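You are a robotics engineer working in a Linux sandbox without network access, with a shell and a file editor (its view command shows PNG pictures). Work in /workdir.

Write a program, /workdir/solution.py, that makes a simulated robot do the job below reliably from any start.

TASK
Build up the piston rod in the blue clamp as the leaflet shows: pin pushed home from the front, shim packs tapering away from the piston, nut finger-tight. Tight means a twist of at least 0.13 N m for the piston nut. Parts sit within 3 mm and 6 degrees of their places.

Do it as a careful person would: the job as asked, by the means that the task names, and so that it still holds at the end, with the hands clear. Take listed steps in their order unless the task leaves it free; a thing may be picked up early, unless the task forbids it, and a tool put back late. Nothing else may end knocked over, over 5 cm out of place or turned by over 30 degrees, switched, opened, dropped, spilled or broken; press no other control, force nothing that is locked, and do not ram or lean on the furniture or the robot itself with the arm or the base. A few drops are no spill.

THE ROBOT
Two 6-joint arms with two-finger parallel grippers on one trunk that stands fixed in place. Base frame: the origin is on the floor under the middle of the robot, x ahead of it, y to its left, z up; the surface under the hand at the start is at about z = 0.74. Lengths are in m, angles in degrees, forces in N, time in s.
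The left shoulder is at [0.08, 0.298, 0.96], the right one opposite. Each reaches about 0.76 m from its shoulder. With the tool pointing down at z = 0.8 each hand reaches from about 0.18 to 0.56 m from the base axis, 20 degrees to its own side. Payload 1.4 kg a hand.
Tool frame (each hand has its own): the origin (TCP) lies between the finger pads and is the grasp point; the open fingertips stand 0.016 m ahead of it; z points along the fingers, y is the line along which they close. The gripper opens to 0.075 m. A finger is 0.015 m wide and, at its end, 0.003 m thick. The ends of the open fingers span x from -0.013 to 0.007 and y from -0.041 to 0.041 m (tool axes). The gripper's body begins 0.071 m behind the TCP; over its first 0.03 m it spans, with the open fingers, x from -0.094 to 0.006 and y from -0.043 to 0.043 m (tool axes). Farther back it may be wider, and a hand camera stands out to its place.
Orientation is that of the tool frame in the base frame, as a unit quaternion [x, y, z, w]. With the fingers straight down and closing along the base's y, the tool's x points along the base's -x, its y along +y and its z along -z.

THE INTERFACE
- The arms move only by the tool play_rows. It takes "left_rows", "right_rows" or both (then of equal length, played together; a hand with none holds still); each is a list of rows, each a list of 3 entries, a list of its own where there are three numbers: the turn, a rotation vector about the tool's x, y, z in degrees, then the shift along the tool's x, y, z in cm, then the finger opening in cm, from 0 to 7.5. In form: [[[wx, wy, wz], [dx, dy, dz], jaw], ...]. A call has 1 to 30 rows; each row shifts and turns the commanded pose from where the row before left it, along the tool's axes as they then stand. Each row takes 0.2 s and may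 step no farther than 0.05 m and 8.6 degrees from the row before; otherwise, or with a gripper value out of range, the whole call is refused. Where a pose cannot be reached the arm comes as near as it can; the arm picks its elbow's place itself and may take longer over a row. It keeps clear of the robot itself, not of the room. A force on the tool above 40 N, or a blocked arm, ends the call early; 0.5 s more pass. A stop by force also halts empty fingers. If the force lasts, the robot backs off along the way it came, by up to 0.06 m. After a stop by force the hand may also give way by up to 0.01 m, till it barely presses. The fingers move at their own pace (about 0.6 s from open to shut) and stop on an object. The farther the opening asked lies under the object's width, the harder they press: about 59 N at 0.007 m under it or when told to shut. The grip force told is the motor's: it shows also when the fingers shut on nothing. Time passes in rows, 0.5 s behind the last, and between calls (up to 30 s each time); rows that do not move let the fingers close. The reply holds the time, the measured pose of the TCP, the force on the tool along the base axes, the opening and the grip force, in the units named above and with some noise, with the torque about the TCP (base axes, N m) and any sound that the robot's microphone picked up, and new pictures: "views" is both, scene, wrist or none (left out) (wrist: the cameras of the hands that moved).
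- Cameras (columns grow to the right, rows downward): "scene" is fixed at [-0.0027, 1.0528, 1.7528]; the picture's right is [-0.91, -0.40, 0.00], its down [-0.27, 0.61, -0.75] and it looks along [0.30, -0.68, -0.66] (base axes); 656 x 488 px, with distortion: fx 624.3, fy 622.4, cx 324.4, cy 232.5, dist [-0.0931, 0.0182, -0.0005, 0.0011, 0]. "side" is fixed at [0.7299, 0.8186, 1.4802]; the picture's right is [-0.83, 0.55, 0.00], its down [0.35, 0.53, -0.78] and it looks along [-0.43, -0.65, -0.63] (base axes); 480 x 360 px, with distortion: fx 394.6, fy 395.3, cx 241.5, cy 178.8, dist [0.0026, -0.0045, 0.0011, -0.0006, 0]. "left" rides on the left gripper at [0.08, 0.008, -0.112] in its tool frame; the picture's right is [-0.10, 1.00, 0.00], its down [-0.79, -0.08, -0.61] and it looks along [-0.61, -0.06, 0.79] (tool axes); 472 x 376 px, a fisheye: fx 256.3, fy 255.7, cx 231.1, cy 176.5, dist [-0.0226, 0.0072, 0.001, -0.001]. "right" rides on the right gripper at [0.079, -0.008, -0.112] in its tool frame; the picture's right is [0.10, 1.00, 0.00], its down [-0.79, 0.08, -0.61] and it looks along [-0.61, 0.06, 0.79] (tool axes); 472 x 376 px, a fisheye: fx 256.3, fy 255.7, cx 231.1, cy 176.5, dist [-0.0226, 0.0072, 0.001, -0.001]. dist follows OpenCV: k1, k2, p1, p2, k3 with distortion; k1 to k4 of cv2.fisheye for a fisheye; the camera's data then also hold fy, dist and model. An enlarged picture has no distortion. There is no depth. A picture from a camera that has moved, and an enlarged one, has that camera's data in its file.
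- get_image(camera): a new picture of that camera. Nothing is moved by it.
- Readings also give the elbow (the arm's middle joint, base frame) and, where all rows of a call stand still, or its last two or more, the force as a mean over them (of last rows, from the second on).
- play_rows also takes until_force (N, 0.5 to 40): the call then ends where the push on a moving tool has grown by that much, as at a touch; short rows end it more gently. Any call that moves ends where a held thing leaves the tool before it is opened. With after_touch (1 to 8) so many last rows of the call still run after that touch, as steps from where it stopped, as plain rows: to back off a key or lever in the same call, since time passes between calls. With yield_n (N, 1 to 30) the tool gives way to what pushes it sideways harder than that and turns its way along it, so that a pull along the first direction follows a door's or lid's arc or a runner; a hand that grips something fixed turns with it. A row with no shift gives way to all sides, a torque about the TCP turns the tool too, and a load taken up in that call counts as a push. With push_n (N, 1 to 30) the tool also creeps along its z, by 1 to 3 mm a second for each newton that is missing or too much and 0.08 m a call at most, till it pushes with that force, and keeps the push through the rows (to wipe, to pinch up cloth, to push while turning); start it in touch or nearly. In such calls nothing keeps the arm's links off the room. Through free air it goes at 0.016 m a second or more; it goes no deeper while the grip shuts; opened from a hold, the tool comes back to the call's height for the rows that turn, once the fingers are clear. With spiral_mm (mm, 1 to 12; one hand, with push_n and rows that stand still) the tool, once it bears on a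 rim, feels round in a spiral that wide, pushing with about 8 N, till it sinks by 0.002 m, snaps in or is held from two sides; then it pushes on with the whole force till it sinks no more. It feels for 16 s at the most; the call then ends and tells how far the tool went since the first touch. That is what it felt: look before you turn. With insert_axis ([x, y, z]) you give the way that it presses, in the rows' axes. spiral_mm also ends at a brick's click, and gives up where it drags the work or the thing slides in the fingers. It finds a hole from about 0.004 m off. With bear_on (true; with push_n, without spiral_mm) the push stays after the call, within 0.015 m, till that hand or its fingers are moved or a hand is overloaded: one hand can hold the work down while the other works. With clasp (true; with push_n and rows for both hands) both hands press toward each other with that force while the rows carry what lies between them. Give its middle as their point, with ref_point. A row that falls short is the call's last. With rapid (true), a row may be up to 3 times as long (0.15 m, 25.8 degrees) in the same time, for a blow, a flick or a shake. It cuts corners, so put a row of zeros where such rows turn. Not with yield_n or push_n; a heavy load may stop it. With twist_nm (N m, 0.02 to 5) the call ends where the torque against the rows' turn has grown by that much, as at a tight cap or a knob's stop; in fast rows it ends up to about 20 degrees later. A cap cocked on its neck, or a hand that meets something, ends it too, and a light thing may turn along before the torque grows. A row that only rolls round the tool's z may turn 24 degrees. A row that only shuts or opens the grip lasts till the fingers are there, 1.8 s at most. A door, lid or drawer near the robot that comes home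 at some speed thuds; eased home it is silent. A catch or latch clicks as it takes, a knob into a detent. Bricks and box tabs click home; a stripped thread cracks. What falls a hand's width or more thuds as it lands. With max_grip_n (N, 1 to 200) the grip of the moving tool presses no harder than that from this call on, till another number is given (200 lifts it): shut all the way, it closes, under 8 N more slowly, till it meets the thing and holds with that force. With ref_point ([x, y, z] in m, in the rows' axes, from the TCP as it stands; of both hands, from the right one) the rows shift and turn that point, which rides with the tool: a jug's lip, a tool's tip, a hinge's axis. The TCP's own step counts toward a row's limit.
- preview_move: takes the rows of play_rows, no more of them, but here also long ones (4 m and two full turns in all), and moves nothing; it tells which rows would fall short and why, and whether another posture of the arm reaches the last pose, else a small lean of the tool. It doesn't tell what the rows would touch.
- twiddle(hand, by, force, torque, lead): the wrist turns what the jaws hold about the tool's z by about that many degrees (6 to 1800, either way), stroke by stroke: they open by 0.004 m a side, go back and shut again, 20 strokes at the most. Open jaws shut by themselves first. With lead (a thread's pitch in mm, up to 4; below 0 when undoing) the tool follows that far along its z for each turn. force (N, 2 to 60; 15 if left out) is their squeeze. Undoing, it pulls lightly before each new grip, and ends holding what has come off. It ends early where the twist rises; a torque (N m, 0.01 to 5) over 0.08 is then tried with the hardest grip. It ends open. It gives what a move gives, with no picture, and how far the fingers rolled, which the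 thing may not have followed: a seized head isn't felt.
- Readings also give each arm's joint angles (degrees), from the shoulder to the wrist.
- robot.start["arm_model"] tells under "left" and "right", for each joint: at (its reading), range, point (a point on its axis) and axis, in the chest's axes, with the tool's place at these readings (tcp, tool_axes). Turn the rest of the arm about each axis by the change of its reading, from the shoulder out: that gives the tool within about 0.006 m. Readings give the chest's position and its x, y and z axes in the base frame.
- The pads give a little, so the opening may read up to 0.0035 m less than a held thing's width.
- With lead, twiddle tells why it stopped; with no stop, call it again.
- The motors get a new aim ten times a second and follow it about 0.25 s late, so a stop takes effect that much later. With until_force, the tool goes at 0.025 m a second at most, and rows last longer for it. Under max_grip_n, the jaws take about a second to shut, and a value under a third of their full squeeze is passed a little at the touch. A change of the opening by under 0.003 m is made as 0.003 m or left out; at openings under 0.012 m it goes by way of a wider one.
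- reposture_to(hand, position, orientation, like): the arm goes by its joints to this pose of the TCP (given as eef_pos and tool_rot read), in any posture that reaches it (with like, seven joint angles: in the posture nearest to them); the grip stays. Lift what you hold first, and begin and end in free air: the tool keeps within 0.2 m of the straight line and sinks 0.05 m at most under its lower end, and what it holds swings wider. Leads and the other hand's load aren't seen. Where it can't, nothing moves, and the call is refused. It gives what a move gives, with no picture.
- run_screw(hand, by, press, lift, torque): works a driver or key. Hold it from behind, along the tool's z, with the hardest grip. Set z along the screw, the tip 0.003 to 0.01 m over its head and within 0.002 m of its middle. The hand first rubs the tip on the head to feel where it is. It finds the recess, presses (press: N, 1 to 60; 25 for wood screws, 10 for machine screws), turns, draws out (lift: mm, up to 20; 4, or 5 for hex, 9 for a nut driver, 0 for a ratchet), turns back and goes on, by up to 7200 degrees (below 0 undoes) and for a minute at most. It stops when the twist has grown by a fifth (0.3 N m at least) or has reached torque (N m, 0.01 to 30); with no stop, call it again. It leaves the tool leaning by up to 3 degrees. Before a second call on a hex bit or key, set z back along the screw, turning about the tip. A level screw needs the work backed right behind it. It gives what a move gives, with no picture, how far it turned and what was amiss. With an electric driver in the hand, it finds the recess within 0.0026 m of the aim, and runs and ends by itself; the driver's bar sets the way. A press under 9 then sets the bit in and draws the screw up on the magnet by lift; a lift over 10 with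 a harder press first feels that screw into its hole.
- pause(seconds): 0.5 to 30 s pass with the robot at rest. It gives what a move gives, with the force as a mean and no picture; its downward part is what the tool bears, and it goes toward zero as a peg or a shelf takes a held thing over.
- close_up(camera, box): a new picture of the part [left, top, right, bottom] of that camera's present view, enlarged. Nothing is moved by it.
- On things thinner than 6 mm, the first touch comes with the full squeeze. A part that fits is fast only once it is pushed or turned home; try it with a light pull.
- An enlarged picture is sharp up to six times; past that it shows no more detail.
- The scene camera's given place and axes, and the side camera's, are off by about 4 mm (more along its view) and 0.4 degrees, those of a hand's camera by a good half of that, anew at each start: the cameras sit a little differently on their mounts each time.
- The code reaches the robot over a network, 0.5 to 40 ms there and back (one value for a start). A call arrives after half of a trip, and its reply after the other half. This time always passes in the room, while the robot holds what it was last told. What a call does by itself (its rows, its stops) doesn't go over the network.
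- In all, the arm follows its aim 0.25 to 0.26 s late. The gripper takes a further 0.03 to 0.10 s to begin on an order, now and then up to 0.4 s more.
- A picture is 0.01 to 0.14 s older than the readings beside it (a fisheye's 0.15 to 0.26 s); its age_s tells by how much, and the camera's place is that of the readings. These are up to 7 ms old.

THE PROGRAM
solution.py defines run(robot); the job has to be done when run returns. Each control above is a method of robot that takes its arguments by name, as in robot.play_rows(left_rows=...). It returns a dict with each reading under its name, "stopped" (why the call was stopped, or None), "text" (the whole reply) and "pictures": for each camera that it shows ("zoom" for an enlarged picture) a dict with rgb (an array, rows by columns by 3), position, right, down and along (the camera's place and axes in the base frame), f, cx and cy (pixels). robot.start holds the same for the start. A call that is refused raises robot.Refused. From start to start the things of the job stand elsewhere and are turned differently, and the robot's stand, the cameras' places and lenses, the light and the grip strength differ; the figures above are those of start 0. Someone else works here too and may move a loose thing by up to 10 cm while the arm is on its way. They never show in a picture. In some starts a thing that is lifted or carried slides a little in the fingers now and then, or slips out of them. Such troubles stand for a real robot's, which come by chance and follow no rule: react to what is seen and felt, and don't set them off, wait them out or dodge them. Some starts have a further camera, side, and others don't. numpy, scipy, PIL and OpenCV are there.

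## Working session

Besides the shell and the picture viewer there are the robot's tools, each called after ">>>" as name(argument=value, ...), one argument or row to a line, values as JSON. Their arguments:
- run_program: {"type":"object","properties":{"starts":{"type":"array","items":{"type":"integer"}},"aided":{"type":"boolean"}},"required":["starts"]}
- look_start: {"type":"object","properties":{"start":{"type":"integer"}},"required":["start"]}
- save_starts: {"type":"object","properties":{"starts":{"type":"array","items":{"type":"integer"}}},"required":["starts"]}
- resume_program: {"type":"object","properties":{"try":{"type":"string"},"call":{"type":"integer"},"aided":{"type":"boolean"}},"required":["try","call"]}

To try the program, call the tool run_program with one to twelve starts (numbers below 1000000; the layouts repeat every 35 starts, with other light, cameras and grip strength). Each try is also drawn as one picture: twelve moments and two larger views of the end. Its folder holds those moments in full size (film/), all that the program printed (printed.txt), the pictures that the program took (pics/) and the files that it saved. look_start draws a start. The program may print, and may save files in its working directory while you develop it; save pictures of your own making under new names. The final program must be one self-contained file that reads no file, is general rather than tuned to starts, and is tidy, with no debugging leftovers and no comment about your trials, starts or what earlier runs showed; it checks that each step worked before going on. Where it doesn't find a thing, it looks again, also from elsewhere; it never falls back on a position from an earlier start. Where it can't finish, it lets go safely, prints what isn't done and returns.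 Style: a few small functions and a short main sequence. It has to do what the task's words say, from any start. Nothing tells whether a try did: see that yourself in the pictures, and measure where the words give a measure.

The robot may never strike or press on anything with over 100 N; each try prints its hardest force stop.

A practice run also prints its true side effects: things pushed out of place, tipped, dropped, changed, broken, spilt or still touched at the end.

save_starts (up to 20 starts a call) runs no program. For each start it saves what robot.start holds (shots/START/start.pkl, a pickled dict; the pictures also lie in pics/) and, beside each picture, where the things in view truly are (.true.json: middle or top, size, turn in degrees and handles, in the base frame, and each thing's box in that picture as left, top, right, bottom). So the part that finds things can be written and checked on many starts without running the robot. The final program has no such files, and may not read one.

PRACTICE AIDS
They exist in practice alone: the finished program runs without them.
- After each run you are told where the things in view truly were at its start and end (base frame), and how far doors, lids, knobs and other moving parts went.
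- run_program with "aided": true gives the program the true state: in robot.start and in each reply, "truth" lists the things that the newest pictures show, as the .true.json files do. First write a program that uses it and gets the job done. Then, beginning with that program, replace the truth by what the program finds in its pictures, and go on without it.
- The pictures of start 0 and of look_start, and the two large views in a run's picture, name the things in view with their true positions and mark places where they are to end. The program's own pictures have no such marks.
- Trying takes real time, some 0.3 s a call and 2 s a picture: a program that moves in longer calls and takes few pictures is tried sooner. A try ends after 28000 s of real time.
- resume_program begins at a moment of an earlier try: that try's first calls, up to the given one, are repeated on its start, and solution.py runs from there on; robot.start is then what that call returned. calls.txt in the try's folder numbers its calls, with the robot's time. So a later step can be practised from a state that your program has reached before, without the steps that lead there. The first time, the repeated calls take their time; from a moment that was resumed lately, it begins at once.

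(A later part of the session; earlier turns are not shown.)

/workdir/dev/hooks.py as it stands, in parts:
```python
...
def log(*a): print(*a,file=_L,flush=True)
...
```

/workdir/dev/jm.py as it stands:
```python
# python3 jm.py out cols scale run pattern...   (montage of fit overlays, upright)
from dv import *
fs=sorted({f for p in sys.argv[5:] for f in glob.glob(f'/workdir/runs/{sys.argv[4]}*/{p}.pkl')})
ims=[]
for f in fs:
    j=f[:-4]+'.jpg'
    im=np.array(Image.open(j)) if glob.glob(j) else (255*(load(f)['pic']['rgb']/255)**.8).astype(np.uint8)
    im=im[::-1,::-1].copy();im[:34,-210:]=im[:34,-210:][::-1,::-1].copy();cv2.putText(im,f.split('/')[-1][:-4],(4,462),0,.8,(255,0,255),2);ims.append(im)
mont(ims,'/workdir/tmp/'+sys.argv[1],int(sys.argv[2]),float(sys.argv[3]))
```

```bash
cd /workdir; cat > dev/tr.sh <<'E'
for d in /workdir/runs/$1_start*; do echo "## ${d##*/} $(grep -E '^END' $d/log.txt)"; awk '/^==/{p=$0; sub(/ #.*/,"",p)} /^(TROUBLE|FAILED|CRASH)|^  !#/{l=$0; sub(/ real=.*/,"",l); sub(/play_rows /,"",l); if (l !~ /left the tool|torque grew/) print "  " p ": " substr(l,1,110)}' $d/log.txt; done
E
bash dev/tr.sh 041
```

```text
## 041_start45 END #1210 t=1257 real=3801 cpu=103
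## 041_start46 END #1176 t=1227 real=3633 cpu=100
## 041_start47 END #1078 t=1157 real=3041 cpu=116
  == spring 0: TROUBLE it is no longer where it was #510 t=518
## 041_start48 END #1152 t=1246 real=3562 cpu=108
## 041_start49 END #2686 t=2993 real=6046 cpu=417
  == nut washer 0:   !#1043 {'max_grip_n': 200} STOP None ['heard: thud']
  == nut washer 0: TROUBLE it does not sit right #1049 t=1024
  == nut washer 1:   !#1229 {'max_grip_n': 200} STOP None ['heard: thud']
  == nut washer 1: TROUBLE it does not sit right #1235 t=1210
  == nut washer 2: TROUBLE it does not sit right #1340 t=1312
  == nut washer 3: TROUBLE it lies out of reach #1395 t=1373
  == nut washer 4: TROUBLE it lies out of reach #1449 t=1435
  == nut washer 5: TROUBLE it lies out of reach #1511 t=1516
  == nut washer 6: TROUBLE it lies out of reach #1571 t=1587
  == nut washer 7: TROUBLE it lies out of reach #1632 t=1671
  == nut washer 8: TROUBLE it lies out of reach #1694 t=1754
  == nut washer 9: TROUBLE it lies out of reach #1756 t=1834
  == nut washer 9: FAILED nut washer: it lies out of reach #1756 t=1834
  == nut 0:   !#1791 {'max_grip_n': 200} STOP None ['heard: thud, thud, thud']
  == nut 0: TROUBLE it does not sit right #1797 t=1873
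  == nut 1: TROUBLE the grip missed it #1887 t=1971
  == nut 2: TROUBLE the grip missed it #2007 t=2153
  == nut 3: TROUBLE the grip missed it #2106 t=2259
  == nut 4: TROUBLE the grip missed it #2206 t=2382
  == nut 5: TROUBLE the grip missed it #2299 t=2506
  == nut 6: TROUBLE the grip missed it #2401 t=2632
  == nut 7: TROUBLE the grip missed it #2496 t=2755
  == nut 8: TROUBLE the grip missed it #2591 t=2868
  == nut 9: TROUBLE the grip missed it #2685 t=2990
  == nut 9: FAILED nut: the grip missed it #2685 t=2990
## 041_start50 END #1130 t=1254 real=3672 cpu=111
## 041_start51 END #2107 t=2733 real=4403 cpu=587
  == spring collar 0: TROUBLE it is no longer where it was #700 t=708
  == spring collar 1: TROUBLE it was not found #868 t=987
  == spring collar 2: TROUBLE it is no longer where it was #1038 t=1282
  == spring collar 3: TROUBLE it is no longer where it was #1100 t=1374
  == spring collar 4: TROUBLE it is no longer where it was #1187 t=1533
  == spring collar 5: TROUBLE it is no longer where it was #1270 t=1670
  == spring collar 6: TROUBLE it is no longer where it was #1332 t=1763
  == spring collar 7: TROUBLE it is no longer where it was #1393 t=1850
  == spring collar 8: TROUBLE it lies out of reach #1469 t=1981
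  == spring collar 9: TROUBLE it was not found #1623 t=2230
  == spring collar 9: FAILED spring collar: it was not found #1623 t=2230
  == stop plate 0: TROUBLE it slipped out of the fingers #1639 t=2253
## 041_start52 END #1292 t=1482 real=3660 cpu=228
  == pin 0: TROUBLE it slipped out of the fingers #175 t=205
  == pin 1:   !#265 {} STOP stopped in row 18 (left hand): the arm was blocked (forearm on something outside); the command
  == pin 1: TROUBLE the left arm met something on its way #265 t=340
  == pin 2:   !#266 {} STOP stopped in row 6 (left hand): the arm was blocked (forearm on something outside); the commande
  == pin 2: TROUBLE the left arm met something on its way #266 t=341
  == pin 3:   !#267 {} STOP None ['hardest press of base, trunk or arm so far: 46 N']
  == pin 3:   !#268 {} STOP None ['hardest press of base, trunk or arm so far: 46 N']
  == pin 3:   !#269 {} STOP None ['hardest press of base, trunk or arm so far: 46 N']
  == pin 3:   !#270 {} STOP None ['hardest press of base, trunk or arm so far: 46 N']
  == pin 3:   !#271 {} STOP None ['hardest press of base, trunk or arm so far: 46 N']
  == pin 3:   !#272 {} STOP None ['hardest press of base, trunk or arm so far: 46 N']
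  == pin 3:   !#273 {} STOP None ['hardest press of base, trunk or arm so far: 46 N']
  == pin 3:   !#274 {} STOP None ['hardest press of base, trunk or arm so far: 46 N']
  == pin 3:   !#275 {} STOP None ['hardest press of base, trunk or arm so far: 46 N']
  == pin 3:   !#276 {'max_grip_n': 200} STOP None ['hardest press of base, trunk or arm so far: 46 N']
  == pin 3:   !#277 {} STOP None ['hardest press of base, trunk or arm so far: 46 N']
  == pin 3:   !#278 {} STOP None ['hardest press of base, trunk or arm so far: 46 N']
  == pin 3:   !#279 {} STOP None ['hardest press of base, trunk or arm so far: 46 N']
  == pin 3:   !#280 pause {'seconds': 0.5} STOP None ['hardest press of base, trunk or arm so far: 46 N']
  == pin 3:   !#282 {} STOP None ['hardest press of base, trunk or arm so far: 46 N']
  == pin 3:   !#283 pause {'seconds': 0.5} STOP None ['hardest press of base, trunk or arm so far: 46 N']
  == pin 3:   !#285 {} STOP None ['hardest press of base, trunk or arm so far: 46 N']
  == pin 3:   !#286 pause {'seconds': 0.5} STOP None ['hardest press of base, trunk or arm so far: 46 N']
  == pin 3:   !#288 {} STOP None ['hardest press of base, trunk or arm so far: 46 N']
  == pin 3:   !#289 pause {'seconds': 0.5} STOP None ['hardest press of base, trunk or arm so far: 46 N']
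  == pin 3:   !#291 {} STOP None ['hardest press of base, trunk or arm so far: 46 N']
  == pin 3:   !#292 pause {'seconds': 0.5} STOP None ['hardest press of base, trunk or arm so far: 46 N']
  == pin 3:   !#294 {} STOP None ['hardest press of base, trunk or arm so far: 46 N']
  == pin 3:   !#295 pause {'seconds': 0.5} STOP None ['hardest press of base, trunk or arm so far: 46 N']
  == pin 3:   !#297 {} STOP None ['hardest press of base, trunk or arm so far: 46 N']
  == pin 3:   !#298 pause {'seconds': 0.5} STOP None ['hardest press of base, trunk or arm so far: 46 N']
  == pin 3:   !#300 {} STOP None ['hardest press of base, trunk or arm so far: 46 N']
  == pin 3:   !#301 pause {'seconds': 0.5} STOP None ['hardest press of base, trunk or arm so far: 46 N']
  == pin 3:   !#303 {} STOP None ['hardest press of base, trunk or arm so far: 46 N']
  == pin 3:   !#304 pause {'seconds': 0.5} STOP None ['hardest press of base, trunk or arm so far: 46 N']
  == pin 3:   !#306 {} STOP None ['hardest press of base, trunk or arm so far: 46 N']
  == pin 3:   !#307 {} STOP None ['hardest press of base, trunk or arm so far: 46 N']
  == pin 3:   !#308 pause {'seconds': 0.5} STOP None ['hardest press of base, trunk or arm so far: 46 N']
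  == pin 3:   !#310 {} STOP None ['hardest press of base, trunk or arm so far: 46 N']
  == pin 3:   !#311 pause {'seconds': 0.5} STOP None ['hardest press of base, trunk or arm so far: 46 N']
  == pin 3:   !#313 {} STOP None ['hardest press of base, trunk or arm so far: 46 N']
  == pin 3:   !#314 pause {'seconds': 0.5} STOP None ['hardest press of base, trunk or arm so far: 46 N']
  == pin 3:   !#316 {} STOP None ['hardest press of base, trunk or arm so far: 46 N']
  == pin 3:   !#317 pause {'seconds': 0.5} STOP None ['hardest press of base, trunk or arm so far: 46 N']
  == pin 3:   !#319 {} STOP None ['hardest press of base, trunk or arm so far: 46 N']
  == pin 3:   !#320 pause {'seconds': 0.5} STOP None ['hardest press of base, trunk or arm so far: 46 N']
  == pin 3:   !#322 {} STOP None ['hardest press of base, trunk or arm so far: 46 N']
  == pin 3:   !#323 pause {'seconds': 0.5} STOP None ['hardest press of base, trunk or arm so far: 46 N']
  == pin 3:   !#325 {} STOP None ['hardest press of base, trunk or arm so far: 46 N']
  == pin 3:   !#326 {} STOP None ['hardest press of base, trunk or arm so far: 46 N']
  == pin 3:   !#327 pause {'seconds': 0.5} STOP None ['hardest press of base, trunk or arm so far: 46 N']
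  == pin 3:   !#329 {} STOP None ['hardest press of base, trunk or arm so far: 46 N']
  == pin 3:   !#330 {} STOP None ['hardest press of base, trunk or arm so far: 46 N']
  == pin 3:   !#331 pause {'seconds': 0.5} STOP None ['hardest press of base, trunk or arm so far: 46 N']
  == pin 3:   !#333 {} STOP None ['hardest press of base, trunk or arm so far: 46 N']
  == pin 3:   !#334 {} STOP None ['hardest press of base, trunk or arm so far: 46 N']
  == pin 3:   !#335 pause {'seconds': 0.5} STOP None ['hardest press of base, trunk or arm so far: 46 N']
  == pin 3:   !#337 {} STOP None ['hardest press of base, trunk or arm so far: 46 N']
  == pin 3:   !#338 pause {'seconds': 0.5} STOP None ['hardest press of base, trunk or arm so far: 46 N']
  == pin 3:   !#340 {} STOP None ['hardest press of base, trunk or arm so far: 46 N']
  == pin 3:   !#341 {} STOP None ['hardest press of base, trunk or arm so far: 46 N']
  == pin 3:   !#342 pause {'seconds': 0.5} STOP None ['hardest press of base, trunk or arm so far: 46 N']
  == pin 3:   !#344 {} STOP None ['hardest press of base, trunk or arm so far: 46 N']
  == pin 3:   !#345 {} STOP None ['hardest press of base, trunk or arm so far: 46 N']
  == pin 3:   !#346 pause {'seconds': 0.5} STOP None ['hardest press of base, trunk or arm so far: 46 N']
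  == pin 3:   !#348 {} STOP None ['hardest press of base, trunk or arm so far: 46 N']
  == pin 3:   !#349 pause {'seconds': 0.5} STOP None ['hardest press of base, trunk or arm so far: 46 N']
  == pin 3:   !#351 {} STOP None ['hardest press of base, trunk or arm so far: 46 N']
  == pin 3:   !#352 {} STOP None ['hardest press of base, trunk or arm so far: 46 N']
  == pin 3:   !#353 pause {'seconds': 0.5} STOP None ['hardest press of base, trunk or arm so far: 46 N']
  == pin 3:   !#355 {} STOP None ['hardest press of base, trunk or arm so far: 46 N']
  == pin 3:   !#356 pause {'seconds': 0.5} STOP None ['hardest press of base, trunk or arm so far: 46 N']
  == pin 3:   !#358 {} STOP None ['hardest press of base, trunk or arm so far: 46 N']
  == pin 3:   !#359 {} STOP None ['hardest press of base, trunk or arm so far: 46 N']
  == pin 3:   !#360 pause {'seconds': 0.5} STOP None ['hardest press of base, trunk or arm so far: 46 N']
  == pin 3:   !#362 {} STOP None ['hardest press of base, trunk or arm so far: 46 N']
  == pin 3:   !#363 pause {'seconds': 0.5} STOP None ['hardest press of base, trunk or arm so far: 46 N']
  == pin 3:   !#365 {} STOP None ['hardest press of base, trunk or arm so far: 46 N']
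  == pin 3:   !#366 pause {'seconds': 0.5} STOP None ['hardest press of base, trunk or arm so far: 46 N']
  == pin 3:   !#368 {} STOP None ['hardest press of base, trunk or arm so far: 46 N']
  == pin 3:   !#369 {} STOP None ['hardest press of base, trunk or arm so far: 46 N']
  == pin 3:   !#370 pause {'seconds': 0.5} STOP None ['hardest press of base, trunk or arm so far: 46 N']
  == pin 3:   !#372 {} STOP None ['hardest press of base, trunk or arm so far: 46 N']
  == pin 3:   !#373 {} STOP None ['hardest press of base, trunk or arm so far: 46 N']
  == pin 3:   !#374 {} STOP None ['hardest press of base, trunk or arm so far: 46 N']
  == pin 3:   !#375 {} STOP None ['hardest press of base, trunk or arm so far: 46 N']
  == pin 3:   !#376 pause {'seconds': 0.5} STOP None ['hardest press of base, trunk or arm so far: 46 N']
  == pin 3:   !#378 {} STOP None ['hardest press of base, trunk or arm so far: 46 N']
  == pin 3:   !#379 {} STOP None ['hardest press of base, trunk or arm so far: 46 N']
  == pin 3:   !#380 {} STOP None ['hardest press of base, trunk or arm so far: 46 N']
  == pin 3:   !#381 {} STOP None ['hardest press of base, trunk or arm so far: 46 N']
  == pin 3:   !#382 {'max_grip_n': 200} STOP None ['hardest press of base, trunk or arm so far: 46 N']
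  == pin 3:   !#383 {} STOP None ['hardest press of base, trunk or arm so far: 46 N']
  == pin 3:   !#384 {} STOP None ['hardest press of base, trunk or arm so far: 46 N']
  == pin 3:   !#385 {} STOP None ['hardest press of base, trunk or arm so far: 46 N']
  == pin 3:   !#386 {} STOP None ['hardest press of base, trunk or arm so far: 46 N']
  == pin 3:   !#387 {} STOP None ['hardest press of base, trunk or arm so far: 46 N']
  == pin 3:   !#388 pause {'seconds': 0.5} STOP None ['hardest press of base, trunk or arm so far: 46 N']
  == pin 3:   !#390 pause {'seconds': 0.5} STOP None ['hardest press of base, trunk or arm so far: 46 N']
  == pin 3:   !#392 {} STOP None ['hardest press of base, trunk or arm so far: 46 N']
  == pin 3:   !#393 {} STOP None ['hardest press of base, trunk or arm so far: 46 N']
  == pin 3:   !#394 pause {'seconds': 0.5} STOP None ['hardest press of base, trunk or arm so far: 46 N']
  == pin 3:   !#396 pause {'seconds': 0.5} STOP None ['hardest press of base, trunk or arm so far: 46 N']
  == pin 3:   !#398 {} STOP None ['hardest press of base, trunk or arm so far: 46 N']
  == pin 3:   !#399 {} STOP None ['hardest press of base, trunk or arm so far: 46 N']
  == pin 3:   !#400 {} STOP None ['hardest press of base, trunk or arm so far: 46 N']
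  == pin 3:   !#401 {} STOP None ['hardest press of base, trunk or arm so far: 46 N']
  == pin 3:   !#402 {} STOP None ['hardest press of base, trunk or arm so far: 46 N']
  == pin 3:   !#403 {} STOP None ['hardest press of base, trunk or arm so far: 46 N']
  == pin 3:   !#404 {} STOP None ['hardest press of base, trunk or arm so far: 46 N']
  == pin 3:   !#405 {} STOP None ['hardest press of base, trunk or arm so far: 46 N']
  == pin 3:   !#406 {} STOP None ['hardest press of base, trunk or arm so far: 46 N']
  == pin 3:   !#407 {} STOP None ['hardest press of base, trunk or arm so far: 46 N']
  == pin 3:   !#408 {} STOP None ['hardest press of base, trunk or arm so far: 46 N']
  == pin 3:   !#409 {} STOP None ['hardest press of base, trunk or arm so far: 46 N']
  == pin 3:   !#410 {} STOP None ['hardest press of base, trunk or arm so far: 46 N']
  == pin 3:   !#411 {'max_grip_n': 200} STOP None ['hardest press of base, trunk or arm so far: 46 N']
  == pin 3:   !#412 {} STOP None ['hardest press of base, trunk or arm so far: 46 N']
  == pin 3:   !#413 {} STOP None ['hardest press of base, trunk or arm so far: 46 N']
  == pin 3:   !#414 {} STOP None ['hardest press of base, trunk or arm so far: 46 N']
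  == pin 3:   !#415 pause {'seconds': 0.5} STOP None ['hardest press of base, trunk or arm so far: 46 N']
  == pin 3:   !#417 pause {'seconds': 0.5} STOP None ['hardest press of base, trunk or arm so far: 46 N']
  == pin 3:   !#419 {} STOP None ['hardest press of base, trunk or arm so far: 46 N']
  == pin 3:   !#420 {} STOP None ['hardest press of base, trunk or arm so far: 46 N']
  == pin 3:   !#421 {} STOP None ['hardest press of base, trunk or arm so far: 46 N']
  == pin 3:   !#422 {} STOP None ['hardest press of base, trunk or arm so far: 46 N']
  == pin 3:   !#423 {} STOP None ['hardest press of base, trunk or arm so far: 46 N']
  == pin 3:   !#424 {} STOP None ['hardest press of base, trunk or arm so far: 46 N']
  == pin 3:   !#425 {} STOP None ['hardest press of base, trunk or arm so far: 46 N']
  == pin 3:   !#426 {} STOP None ['hardest press of base, trunk or arm so far: 46 N']
  == pin 3:   !#427 {} STOP None ['hardest press of base, trunk or arm so far: 46 N']
  == pin 3:   !#428 {} STOP None ['hardest press of base, trunk or arm so far: 46 N']
  == pin 3:   !#429 {} STOP None ['hardest press of base, trunk or arm so far: 46 N']
< truncated lines 181-863 >
...P None ['hardest press of base, trunk or arm so far: 46 N']
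  == nut 0:   !#1235 {'rapid': True, 'twist_nm': 0.12} STOP None ['hardest press of base, trunk or arm so far: 46 N']
  == nut 0:   !#1236 {'rapid': True} STOP None ['hardest press of base, trunk or arm so far: 46 N']
  == nut 0:   !#1237 {'rapid': True, 'twist_nm': 0.12} STOP None ['hardest press of base, trunk or arm so far: 46 N']
  == nut 0:   !#1238 {'rapid': True} STOP None ['hardest press of base, trunk or arm so far: 46 N']
  == nut 0:   !#1239 {'rapid': True, 'twist_nm': 0.12} STOP None ['hardest press of base, trunk or arm so far: 46 N']
  == nut 0:   !#1240 {'rapid': True} STOP None ['hardest press of base, trunk or arm so far: 46 N']
  == nut 0:   !#1241 {'rapid': True, 'twist_nm': 0.12} STOP None ['hardest press of base, trunk or arm so far: 46 N']
  == nut 0:   !#1242 {'rapid': True} STOP None ['hardest press of base, trunk or arm so far: 46 N']
  == nut 0:   !#1243 {'rapid': True, 'twist_nm': 0.12} STOP None ['hardest press of base, trunk or arm so far: 46 N']
  == nut 0:   !#1244 {'rapid': True} STOP None ['hardest press of base, trunk or arm so far: 46 N']
  == nut 0:   !#1245 {'rapid': True, 'twist_nm': 0.12} STOP None ['hardest press of base, trunk or arm so far: 46 N']
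  == nut 0:   !#1246 {'rapid': True} STOP None ['hardest press of base, trunk or arm so far: 46 N']
  == nut 0:   !#1247 {'rapid': True, 'twist_nm': 0.12} STOP None ['hardest press of base, trunk or arm so far: 46 N']
  == nut 0:   !#1248 {'rapid': True} STOP None ['hardest press of base, trunk or arm so far: 46 N']
  == nut 0:   !#1249 {'rapid': True, 'twist_nm': 0.12} STOP None ['hardest press of base, trunk or arm so far: 46 N']
  == nut 0:   !#1250 {'rapid': True} STOP None ['hardest press of base, trunk or arm so far: 46 N']
  == nut 0:   !#1251 {'rapid': True, 'twist_nm': 0.12} STOP None ['hardest press of base, trunk or arm so far: 46 N']
  == nut 0:   !#1252 {'rapid': True} STOP None ['hardest press of base, trunk or arm so far: 46 N']
  == nut 0:   !#1253 {'rapid': True, 'twist_nm': 0.12} STOP None ['hardest press of base, trunk or arm so far: 46 N']
  == nut 0:   !#1254 {'rapid': True} STOP None ['hardest press of base, trunk or arm so far: 46 N']
  == nut 0:   !#1255 {'rapid': True, 'twist_nm': 0.12} STOP None ['hardest press of base, trunk or arm so far: 46 N']
  == nut 0:   !#1256 {'rapid': True} STOP None ['hardest press of base, trunk or arm so far: 46 N']
  == nut 0:   !#1257 {'rapid': True, 'twist_nm': 0.12} STOP None ['hardest press of base, trunk or arm so far: 46 N']
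  == nut 0:   !#1258 {'rapid': True} STOP None ['hardest press of base, trunk or arm so far: 46 N']
  == nut 0:   !#1260 {'max_grip_n': 200} STOP None ['hardest press of base, trunk or arm so far: 46 N']
  == nut 0:   !#1261 {} STOP None ['hardest press of base, trunk or arm so far: 46 N']
  == nut 0:   !#1262 {} STOP None ['hardest press of base, trunk or arm so far: 46 N']
  == nut 0:   !#1263 pause {'seconds': 0.5} STOP None ['hardest press of base, trunk or arm so far: 46 N']
  == nut 0:   !#1265 {} STOP None ['hardest press of base, trunk or arm so far: 46 N']
  == nut 0:   !#1266 {} STOP None ['hardest press of base, trunk or arm so far: 46 N']
  == nut 0:   !#1267 {} STOP None ['hardest press of base, trunk or arm so far: 46 N']
  == nut 0:   !#1268 {} STOP None ['hardest press of base, trunk or arm so far: 46 N']
  == nut 0:   !#1269 {} STOP None ['hardest press of base, trunk or arm so far: 46 N']
  == nut 0:   !#1270 {} STOP None ['hardest press of base, trunk or arm so far: 46 N']
  == nut 0:   !#1271 {} STOP None ['hardest press of base, trunk or arm so far: 46 N']
  == nut 0:   !#1272 {'max_grip_n': 200} STOP None ['hardest press of base, trunk or arm so far: 46 N']
  == nut 0:   !#1273 {'rapid': True} STOP None ['hardest press of base, trunk or arm so far: 46 N']
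  == nut 0:   !#1274 {'rapid': True} STOP None ['hardest press of base, trunk or arm so far: 46 N']
  == nut 0:   !#1275 {'rapid': True} STOP None ['hardest press of base, trunk or arm so far: 46 N']
  == nut 0:   !#1276 {'rapid': True} STOP None ['hardest press of base, trunk or arm so far: 46 N']
  == nut 0:   !#1277 {'rapid': True} STOP None ['hardest press of base, trunk or arm so far: 46 N']
  == nut 0:   !#1278 {'rapid': True} STOP None ['hardest press of base, trunk or arm so far: 46 N']
  == nut 0:   !#1279 {'rapid': True} STOP None ['hardest press of base, trunk or arm so far: 46 N']
  == nut 0:   !#1280 {'rapid': True} STOP None ['hardest press of base, trunk or arm so far: 46 N']
  == nut 0:   !#1281 {'rapid': True} STOP None ['hardest press of base, trunk or arm so far: 46 N']
  == nut 0:   !#1282 {'rapid': True} STOP None ['hardest press of base, trunk or arm so far: 46 N']
  == nut 0:   !#1283 {'rapid': True} STOP None ['hardest press of base, trunk or arm so far: 46 N']
  == nut 0:   !#1284 {'rapid': True} STOP None ['hardest press of base, trunk or arm so far: 46 N']
  == nut 0:   !#1285 {'max_grip_n': 200} STOP None ['hardest press of base, trunk or arm so far: 46 N']
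  == nut 0:   !#1286 {} STOP None ['hardest press of base, trunk or arm so far: 46 N']
  == nut 0:   !#1287 {} STOP None ['hardest press of base, trunk or arm so far: 46 N']
  == nut 0:   !#1288 pause {'seconds': 0.5} STOP None ['hardest press of base, trunk or arm so far: 46 N']
  == nut 0:   !#1290 pause {'seconds': 0.5} STOP None ['hardest press of base, trunk or arm so far: 46 N']
  == nut 0:   !#1292 {} STOP None ['hardest press of base, trunk or arm so far: 46 N']
## 041_start53 END #1124 t=1220 real=3408 cpu=101
## 041_start54 END #1169 t=1268 real=3273 cpu=130
  == end cover 0: TROUBLE it is no longer where it was #361 t=392
## 041_start55 END #2658 t=3238 real=5673 cpu=571
  == seal head 0: TROUBLE it slipped out of the fingers #465 t=541
  == rod seal 0:   !#580 {} STOP None ["left hand out of reach, approached as far as the arm can: row 1 (row 1: the arm would m
  == rod seal 0:   !#581 {} STOP None ["left hand out of reach, approached as far as the arm can: row 1 (row 1: the arm would m
  == rod seal 0:   !#582 {} STOP None ["left hand out of reach, approached as far as the arm can: row 1 (row 1: the arm would m
  == rod seal 0:   !#583 {} STOP None ["left hand out of reach, approached as far as the arm can: row 1 (row 1: the arm would m
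  == rod seal 0:   !#584 {} STOP None ["left hand out of reach, approached as far as the arm can: row 1 (row 1: the arm would m
  == rod seal 0:   !#585 {} STOP None ["left hand out of reach, approached as far as the arm can: row 1 (row 1: the arm would m
  == rod seal 0:   !#586 {} STOP None ["left hand out of reach, approached as far as the arm can: row 1 (row 1: the arm would m
  == rod seal 0:   !#587 {} STOP None ["left hand out of reach, approached as far as the arm can: row 1 (row 1: the arm would m
  == rod seal 0:   !#590 {} STOP None ["left hand out of reach, approached as far as the arm can: row 1 (row 1: the arm would m
  == rod seal 0:   !#591 {} STOP None ["left hand out of reach, approached as far as the arm can: row 1 (row 1: the arm would m
  == rod seal 0:   !#592 {} STOP None ["left hand out of reach, approached as far as the arm can: row 1 (row 1: the arm would m
  == rod seal 0:   !#593 {} STOP None ["left hand out of reach, approached as far as the arm can: row 1 (row 1: the arm would m
  == rod seal 0:   !#594 {} STOP None ["left hand out of reach, approached as far as the arm can: row 1 (row 1: the arm would m
  == rod seal 0:   !#595 {} STOP None ["left hand out of reach, approached as far as the arm can: row 1 (row 1: the arm would m
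  == rod seal 0:   !#596 {} STOP None ["left hand out of reach, approached as far as the arm can: row 1 (row 1: the arm would m
  == rod seal 0:   !#597 {} STOP None ["left hand out of reach, approached as far as the arm can: row 1 (row 1: the arm would m
  == rod seal 0:   !#600 {} STOP None ["left hand out of reach, approached as far as the arm can: row 1 (row 1: the arm would m
  == rod seal 0:   !#601 {} STOP None ["left hand out of reach, approached as far as the arm can: row 1 (row 1: the arm would m
  == rod seal 0:   !#602 {} STOP None ["left hand out of reach, approached as far as the arm can: row 1 (row 1: the arm would m
  == rod seal 0:   !#603 {} STOP None ["left hand out of reach, approached as far as the arm can: row 1 (row 1: the arm would m
  == rod seal 0:   !#604 {} STOP None ["left hand out of reach, approached as far as the arm can: row 1 (row 1: the arm would m
  == rod seal 0:   !#605 {} STOP None ["left hand out of reach, approached as far as the arm can: row 1 (row 1: the arm would m
  == rod seal 0:   !#606 {} STOP None ["left hand out of reach, approached as far as the arm can: row 1 (row 1: the arm would m
  == rod seal 0:   !#607 {} STOP None ["left hand out of reach, approached as far as the arm can: row 1 (row 1: the arm would m
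  == rod seal 0:   !#610 {} STOP None ["left hand out of reach, approached as far as the arm can: row 1 (row 1: the arm would m
  == rod seal 0:   !#611 {} STOP None ["left hand out of reach, approached as far as the arm can: row 1 (row 1: the arm would m
  == rod seal 0:   !#612 {} STOP None ["left hand out of reach, approached as far as the arm can: row 1 (row 1: the arm would m
  == rod seal 0:   !#613 {} STOP None ["left hand out of reach, approached as far as the arm can: row 1 (row 1: the arm would m
  == rod seal 0:   !#614 {} STOP None ["left hand out of reach, approached as far as the arm can: row 1 (row 1: the arm would m
  == rod seal 0:   !#615 {} STOP None ["left hand out of reach, approached as far as the arm can: row 1 (row 1: the arm would m
  == rod seal 0:   !#616 {} STOP None ["left hand out of reach, approached as far as the arm can: row 1 (row 1: the arm would m
  == rod seal 0:   !#617 {} STOP None ["left hand out of reach, approached as far as the arm can: row 1 (row 1: the arm would m
  == rod seal 0:   !#620 {} STOP None ["left hand out of reach, approached as far as the arm can: row 1 (row 1: the arm would m
  == rod seal 0:   !#621 {} STOP None ["left hand out of reach, approached as far as the arm can: row 1 (row 1: the arm would m
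  == rod seal 0:   !#622 {} STOP None ["left hand out of reach, approached as far as the arm can: row 1 (row 1: the arm would m
  == rod seal 0:   !#623 {} STOP None ["left hand out of reach, approached as far as the arm can: row 1 (row 1: the arm would m
  == rod seal 0:   !#624 {} STOP None ["left hand out of reach, approached as far as the arm can: row 1 (row 1: the arm would m
  == rod seal 0:   !#625 {} STOP None ["left hand out of reach, approached as far as the arm can: row 1 (row 1: the arm would m
  == rod seal 0:   !#626 {} STOP None ["left hand out of reach, approached as far as the arm can: row 1 (row 1: the arm would m
  == rod seal 0:   !#627 {} STOP None ["left hand out of reach, approached as far as the arm can: row 1 (row 1: the arm would m
  == rod seal 0:   !#630 {} STOP None ["left hand out of reach, approached as far as the arm can: row 1 (row 1: the arm would m
  == rod seal 0:   !#631 {} STOP None ["left hand out of reach, approached as far as the arm can: row 1 (row 1: the arm would m
  == rod seal 0:   !#632 {} STOP None ["left hand out of reach, approached as far as the arm can: row 1 (row 1: the arm would m
  == rod seal 0:   !#633 {} STOP None ["left hand out of reach, approached as far as the arm can: row 1 (row 1: the arm would m
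  == rod seal 0:   !#634 {} STOP None ["left hand out of reach, approached as far as the arm can: row 1 (row 1: the arm would m
  == rod seal 0:   !#635 {} STOP None ["left hand out of reach, approached as far as the arm can: row 1 (row 1: the arm would m
  == rod seal 0:   !#636 {} STOP None ["left hand out of reach, approached as far as the arm can: row 1 (row 1: the arm would m
  == rod seal 0:   !#637 {} STOP None ["left hand out of reach, approached as far as the arm can: row 1 (row 1: the arm would m
  == rod seal 0: TROUBLE the grip missed it #640 t=762
  == rod seal 1: TROUBLE no clear way for the left arm #704 t=871
  == rod seal 2:   !#773 {} STOP None ["left hand out of reach, approached as far as the arm can: row 1 (row 1: the arm would m
  == rod seal 2:   !#775 {} STOP None ["left hand out of reach, approached as far as the arm can: row 1 (row 1: the arm would m
  == rod seal 2:   !#778 {} STOP None ["left hand out of reach, approached as far as the arm can: row 1 (row 1: the arm would m
  == rod seal 2:   !#779 {} STOP None ["left hand out of reach, approached as far as the arm can: row 1 (row 1: the arm would m
  == rod seal 2:   !#783 {} STOP None ["left hand out of reach, approached as far as the arm can: row 1 (row 1: the arm would m
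  == rod seal 2:   !#784 {} STOP None ["left hand out of reach, approached as far as the arm can: row 1 (row 1: the arm would m
  == rod seal 2:   !#789 {} STOP None ["left hand out of reach, approached as far as the arm can: row 1 (row 1: the arm would m
  == medium silver shims 0: TROUBLE it was not found #1226 t=1415
  == medium silver shims 1: TROUBLE the grip missed it #1310 t=1506
  == medium silver shims 2: TROUBLE it lies out of reach #1362 t=1566
  == medium silver shims 3: TROUBLE it lies out of reach #1420 t=1646
  == medium silver shims 4: TROUBLE it lies out of reach #1479 t=1728
  == medium silver shims 5: TROUBLE it lies out of reach #1537 t=1803
  == medium silver shims 6: TROUBLE it lies out of reach #1596 t=1884
  == medium silver shims 7: TROUBLE it lies out of reach #1647 t=1942
  == medium silver shims 8: TROUBLE it lies out of reach #1704 t=2012
  == medium silver shims 9: TROUBLE it lies out of reach #1763 t=2094
  == medium silver shims 9: FAILED medium silver shims: it lies out of reach #1763 t=2094
  == small silver shims 0: TROUBLE the grip missed it #1816 t=2152
  == small silver shims 1: TROUBLE it is no longer where it was #1895 t=2265
  == small silver shims 2: TROUBLE it is no longer where it was #1970 t=2365
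  == small silver shims 3:   !#2047 {} STOP stopped in row 19 (left hand): the arm was blocked (hand on something outside); the commanded
  == small silver shims 3: TROUBLE the left arm met something on its way #2047 t=2478
  == small silver shims 4:   !#2049 {} STOP None ['left hand out of reach, approached as far as the arm can: row 2 (row 2: joint 4 at its
  == small silver shims 4:   !#2107 {} STOP stopped in row 12 (right hand): the force on the tool passed its limit at 40 N (the readings 
  == small silver shims 4: TROUBLE the right arm met something on its way #2107 t=2550
  == small silver shims 5:   !#2187 {} STOP stopped in row 4 (right hand): the force on the tool passed its limit at 40 N (the readings a
  == small silver shims 5: TROUBLE the right arm met something on its way #2187 t=2672
  == nut 0: TROUBLE it caught on its way in #2557 t=3134
## 041_start72 END #1369 t=1478 real=3770 cpu=153
  == spring 0: TROUBLE it slipped out of the fingers #699 t=712
```

```bash
cd /workdir; sed -i 's/left the tool|torque grew/left the tool|torque grew|hardest press|out of reach, app/' dev/tr.sh; sed -i 's/$/ | head -14/; s/; done | head -14$/ | head -14; done/' dev/tr.sh; cat > dev/lg.sh <<'E'
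# lg.sh RUN FROM N [extra filter]
grep -v -E "hardest press|out of reach, app|STASH|^tips|^cal${4:+|$4}" /workdir/runs/$1/log.txt | grep -A$3 -m1 -E "$2" | sed -E 's/ real=[0-9]+ cpu=[0-9]+//; s/array//; s/ +/ /g; s/\[ /[/g' | cut -c1-${W:-135}
E
bash dev/lg.sh 041_start49 '== small silver shims 0' 48;  cd dev; python3 jm.py a.jpg 5 .55 041_start49 '10[234]?_*' 
```

```text
== small silver shims 0 #940 t=917
 plan right lean 50 50 [-0. 40. 117. -23. 19. -17.] [34. 36. 67. 27. 0. -0.] [0.5372 -0.2601 0.7732] [0.5358 0.027 0.9884]
 sight [2.3 1.9 -4.3][-0.3 -0.2 -1.3] 0.92 col 0.1
 sight [0.1 1.8 -0.6][-0.4 -0.7 -2. ] 0.81 col 0.8
 grip #952 err [-0.8 -0.3 -1.1] rot [0.1 -0.2 -0.3] F [-0.1 -0.2 0.4] w 0.0202 21.8
 in hand [0.1 0.3 0. ][0.2 0.8 0.1] 0.88
 mark [-0.4 -0.3 0.4][-0.1 -0.2 -0. ] 0.96
 in hand [-0.1 -0.2 -0.1][0.2 -0.8 -0.6] 0.87
 mark [-0.4 0.1 -0.4][-0. -0.1 -0. ] 0.9
 hover #970 err [-0.2 -0.4 0.9] rot [-0.2 0. 0. ] F [1.1 0.8 -0.5] w 0.0202 22.1
 slid left -2.6 #974 err [-0.1 -0.2 -11. ] rot [0.1 -0. 0. ] F [-0.2 0.8 0.3] w 0.0202 22.0
 seat [0.8 0.7 -0.2][0.1 -0.6 -0.1] 0.88
== nut washer 0 #978 t=954
 plan left lean 45 45 [-45. 52. 88. -5. 0. -0.] [-29. 28. 77. 30. -0. 0.] [0.4712 -0.1044 0.7738] [0.5352 0.0396 0.9893]
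 sight [3.4 2.5 -0.6][0.2 -0.7 -0. ] 0.93 col 2.4
 sight [-1. 1.2 0.4][0.1 -0.2 0.6] 0.9 col 2.0
 grip #990 err [-0.1 0.9 -1.7] rot [0.3 0.1 0.1] F [-0.2 -0.1 -0.1] w 0.018 22.0
 in hand [0.2 -0.1 0.3][-0. 0. 0.2] 0.88
 mark [-2. 0.5 1.3][-0.1 -0. -0. ] 0.85
 in hand [-0.2 0.1 0. ][0.1 0. 0. ] 0.92
 mark [0.2 1. -0.5][-0. -0. 0.] 0.75
 hover #1007 err [-1.3 0.1 1.4] rot [-0.2 0. 0. ] F [-2.3 1.4 -0.4] w 0.018 21.6
 slid left 3.8 #1018 err [-1. 1.9 -1.4] rot [-0.5 -0.3 0.1] F [0.1 -0.3 0.8] w 0.018 21.6
 in hand [-0.3 -0. 0.1][-0.1 -0.3 0.2] 0.89
 mark [-1.9 10.5 -4.5][0.1 -0. 0. ] 0.6
 in hand [0.1 -0. -0. ][-0. -0.1 -0. ] 0.89
 mark [-0.5 2.8 -4.9][0.1 -0. -0. ] 0.6
 hover #1038 err [-2. 1.1 -3.6] rot [0.7 0.9 -0.2] F [1.6 -0.5 1.6] w 0.018 21.7
 slid left 1.5 #1042 err [-1.8 1. -4.2] rot [0.7 0.5 -0.2] F [-1.9 1.4 -1.1] w 0.018 21.8
 !#1043 play_rows {'max_grip_n': 200} STOP None ['heard: thud']
 seat [-2.3 -3.5 0.4][0.2 -0.2 0. ] 0.38
 seat [-0.6 -3.3 2.2][0.4 0. 0.2] 0.4
TROUBLE it does not sit right #1049 t=1024
== nut washer 1 #1049 t=1024
survey #1097 t=1068 missing [] {}
 look left 0.24 35 0
 look left 0.24 35 50
 seek w 0.57 [0.4838 0.2622 0.75 ] 2 score 0.83 (([0.4915, 0.2614, 0.742 ]), 'tilt 0') #1103 t=1076
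 plan left lean 45 45 [-5. 33. 133. -31. 0. -0.] [-28. 25. 81. 29. 0. 0.] [0.4855 0.262 0.7583] [0.5306 0.0542 0.9871]
 sight [1.2 0.4 -3.1][0.3 -0.2 -1.7] 0.94 col 2.2
 sight [-0.4 -0.1 -0.5][-0.2 0. 3.9] 0.92 col 1.5
 grip #1117 err [3.4 0. -1.6] rot [-0.1 -2.4 -0.2] F [-2.3 0.9 2.1] w 0.018 21.5
 in hand [1.6 0.1 0.1][0.1 -0.1 0.2] 0.93
 mark [8.8 2.8 3.6][0. -0.1 -0. ] 0.38
 in hand [0.6 -0.1 -0.2][0.1 -0.3 -0.2] 0.95
 mark [-2.9 -3.6 -2.6][-0. -0. -0.] 0.54
 hover #1138 err [-0.6 0.5 2. ] rot [-0.2 -0.4 -0.3] F [1.1 0.5 0.3] w 0.018 21.4
 slid left 7.2 #1150 err [-1.3 0.4 -4.2] rot [-0.6 -0.8 -0.3] F [1.3 -0.5 -0.2] w 0.018 22.2
 in hand [0.6 -0.1 -0.1][-0.1 -0.6 -0.4] 0.93
```

View /workdir/tmp/a.jpg

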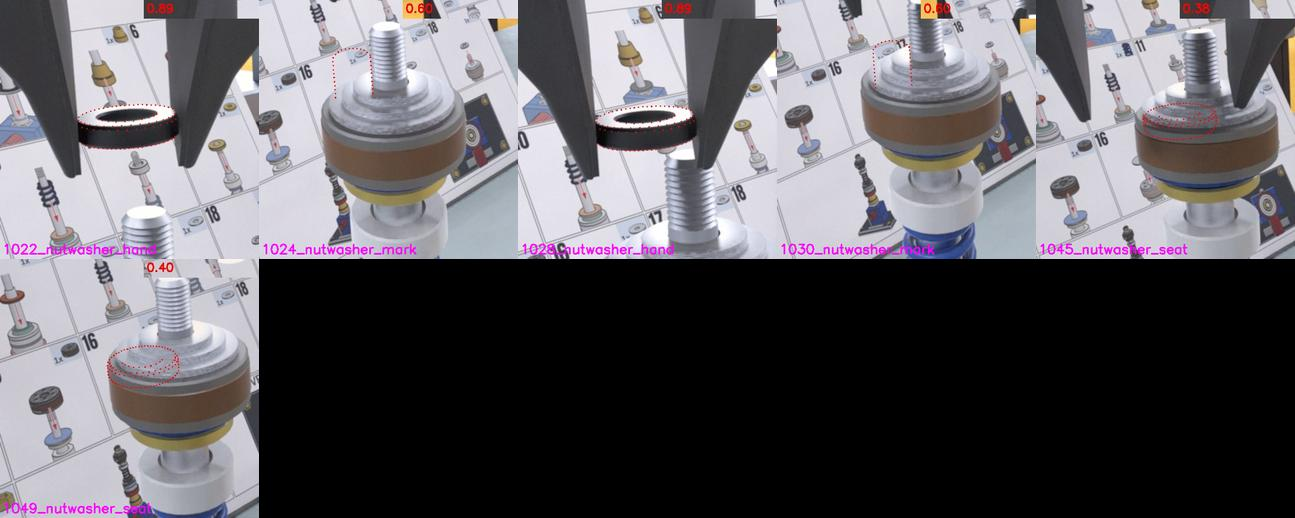

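```bash
cd /workdir; cat > dev/t_mark.py <<'E'
import glob,re,numpy as np
rows=[];first=[]
for f in sorted(glob.glob('/workdir/runs/039_start*/log.txt')+glob.glob('/workdir/runs/041_start*/log.txt')):
    name=None;cur={'left':np.zeros(3),'right':np.zeros(3)};hist={'left':[],'right':[]}
    for l in open(f):
        if l.startswith('=='):name=re.match(r'== (.*) \d+ #',l)[1]
        if l.startswith('spanner'):break
        m=re.match(r' plan (\w+)',l)
        if m:arm=m[1]
        if l.startswith(' mark') and name not in('rod','pin'):
            d=np.array(re.findall(r'\[([^\]]*)\]',l)[0].split(),float);sh=float(l.split()[-1])
            p=cur[arm]+d
            if hist[arm]:rows.append((*(p-np.median(hist[arm],0)),sh,len(hist[arm]),f.split('/')[3],name))
            else:first.append((*d,sh))
            if sh>=.45:cur[arm]=p;hist[arm].append(p)
A=np.array([r[:5] for r in rows],float);F=np.array(first)
print('first: max abs',abs(F[:,:3]).max(0),'min share',F[:,3].min())
for lo,hi in((.45,.6),(.6,.7),(.7,.8),(.8,1.1)):
    k=(A[:,3]>=lo)&(A[:,3]<hi);print(lo,k.sum(),np.percentile(abs(A[k,:3]),[50,90,99,100],axis=0).round(1).tolist())
for r in rows:
    if max(map(abs,r[:3]))>4.5 and r[5]!='041_start49':print(np.round(r[:5],2),r[5:])
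E
python3 dev/t_mark.py
```

```text
first: max abs [4.2 3.6 2.7] min share 0.67
0.45 16 [[0.9, 1.3, 1.8], [7.7, 29.7, 13.8], [9.1, 31.4, 15.8], [9.3, 31.4, 15.9]]
0.6 36 [[1.1, 1.1, 1.0], [3.1, 3.0, 2.9], [4.9, 14.6, 6.4], [5.1, 15.6, 8.1]]
0.7 60 [[0.5, 0.4, 0.3], [2.2, 1.4, 1.0], [3.2, 2.4, 1.9], [3.2, 2.5, 2.4]]
0.8 663 [[0.5, 0.6, 0.2], [1.6, 1.4, 0.7], [2.9, 2.1, 1.6], [3.6, 2.6, 2.3]]
```

```bash
cd /workdir; W=120 bash dev/lg.sh 041_start49 '== nut washer 3' 6 ' look'; W=120 bash dev/lg.sh 041_start49 '== nut 1' 14 ' look'; cd dev; python3 jm.py a.jpg 5 .55 041_start49 '139?_near' '184?_*r' '185?_*' '186?_*' 
```

```text
== nut washer 3 #1340 t=1312
survey #1388 t=1356 missing [] {}
 seek w 0.60 [0.5308 0.1106 0.75 ] 2 score 0.73 (([0.5356, 0.1093, 0.7488]), 'tilt 58') #1394 t=1365
TROUBLE it lies out of reach #1395 t=1373
== nut washer 4 #1395 t=1373
survey #1442 t=1418 missing [] {}
 seek w 0.60 [0.5318 0.1094 0.75 ] 2 score 0.79 (([0.535 , 0.1095, 0.7489]), 'tilt 59') #1448 t=1427
== nut 1 #1797 t=1873
survey #1845 t=1917 missing [] {}
 seek w 0.49 [0.6324 0.1693 0.75 ] 2 score 0.75 (([0.634 , 0.1721, 0.7486]), 'tilt 90') #1851 t=1925
 move nut left lean 45 -35 [-16. 56. 84. -3. 14. -14.] [-19. 70. 63. 75. 22. 35.] [0.628 0.1716 0.7583] [0.4324 0.2666 0
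 sight [0.9 -0.1 -4. ][-0.5 1.8 1.2] 0.82 col 0.9
 sight [1.3 -1.4 1. ][1.2 -0.6 -0.2] 0.71 col 1.8
 grip #1863 err [1.1 -0.5 -0.9] rot [-0.1 -0.3 0.2] F [0.3 0.1 0. ] w 0.0187 21.9
 sight [0.2 -0.4 1. ][0.9 0.4 -0.4] 0.83 col 2.0
 grip #1870 err [2.1 -0.5 -1. ] rot [-0.1 -0.4 -0.1] F [-0.7 -0.1 1.5] w 0.0187 22.0
 sight [-0.4 -1.4 1.7][0.5 0.5 0.4] 0.8 col 1.8
 grip #1885 err [0.1 -0.1 2. ] rot [0.1 -0.1 -0. ] F [0.1 1.3 0.8] w 0.0187 22.2
TROUBLE the grip missed it #1887 t=1971
== nut 2 #1887 t=1971
survey #1935 t=2016 missing [] {}
 seek w 0.56 [0.6336 0.1657 0.75 ] 2 score 0.72 (([0.6359, 0.1685, 0.7486]), 'tilt 89') #1941 t=2024
```

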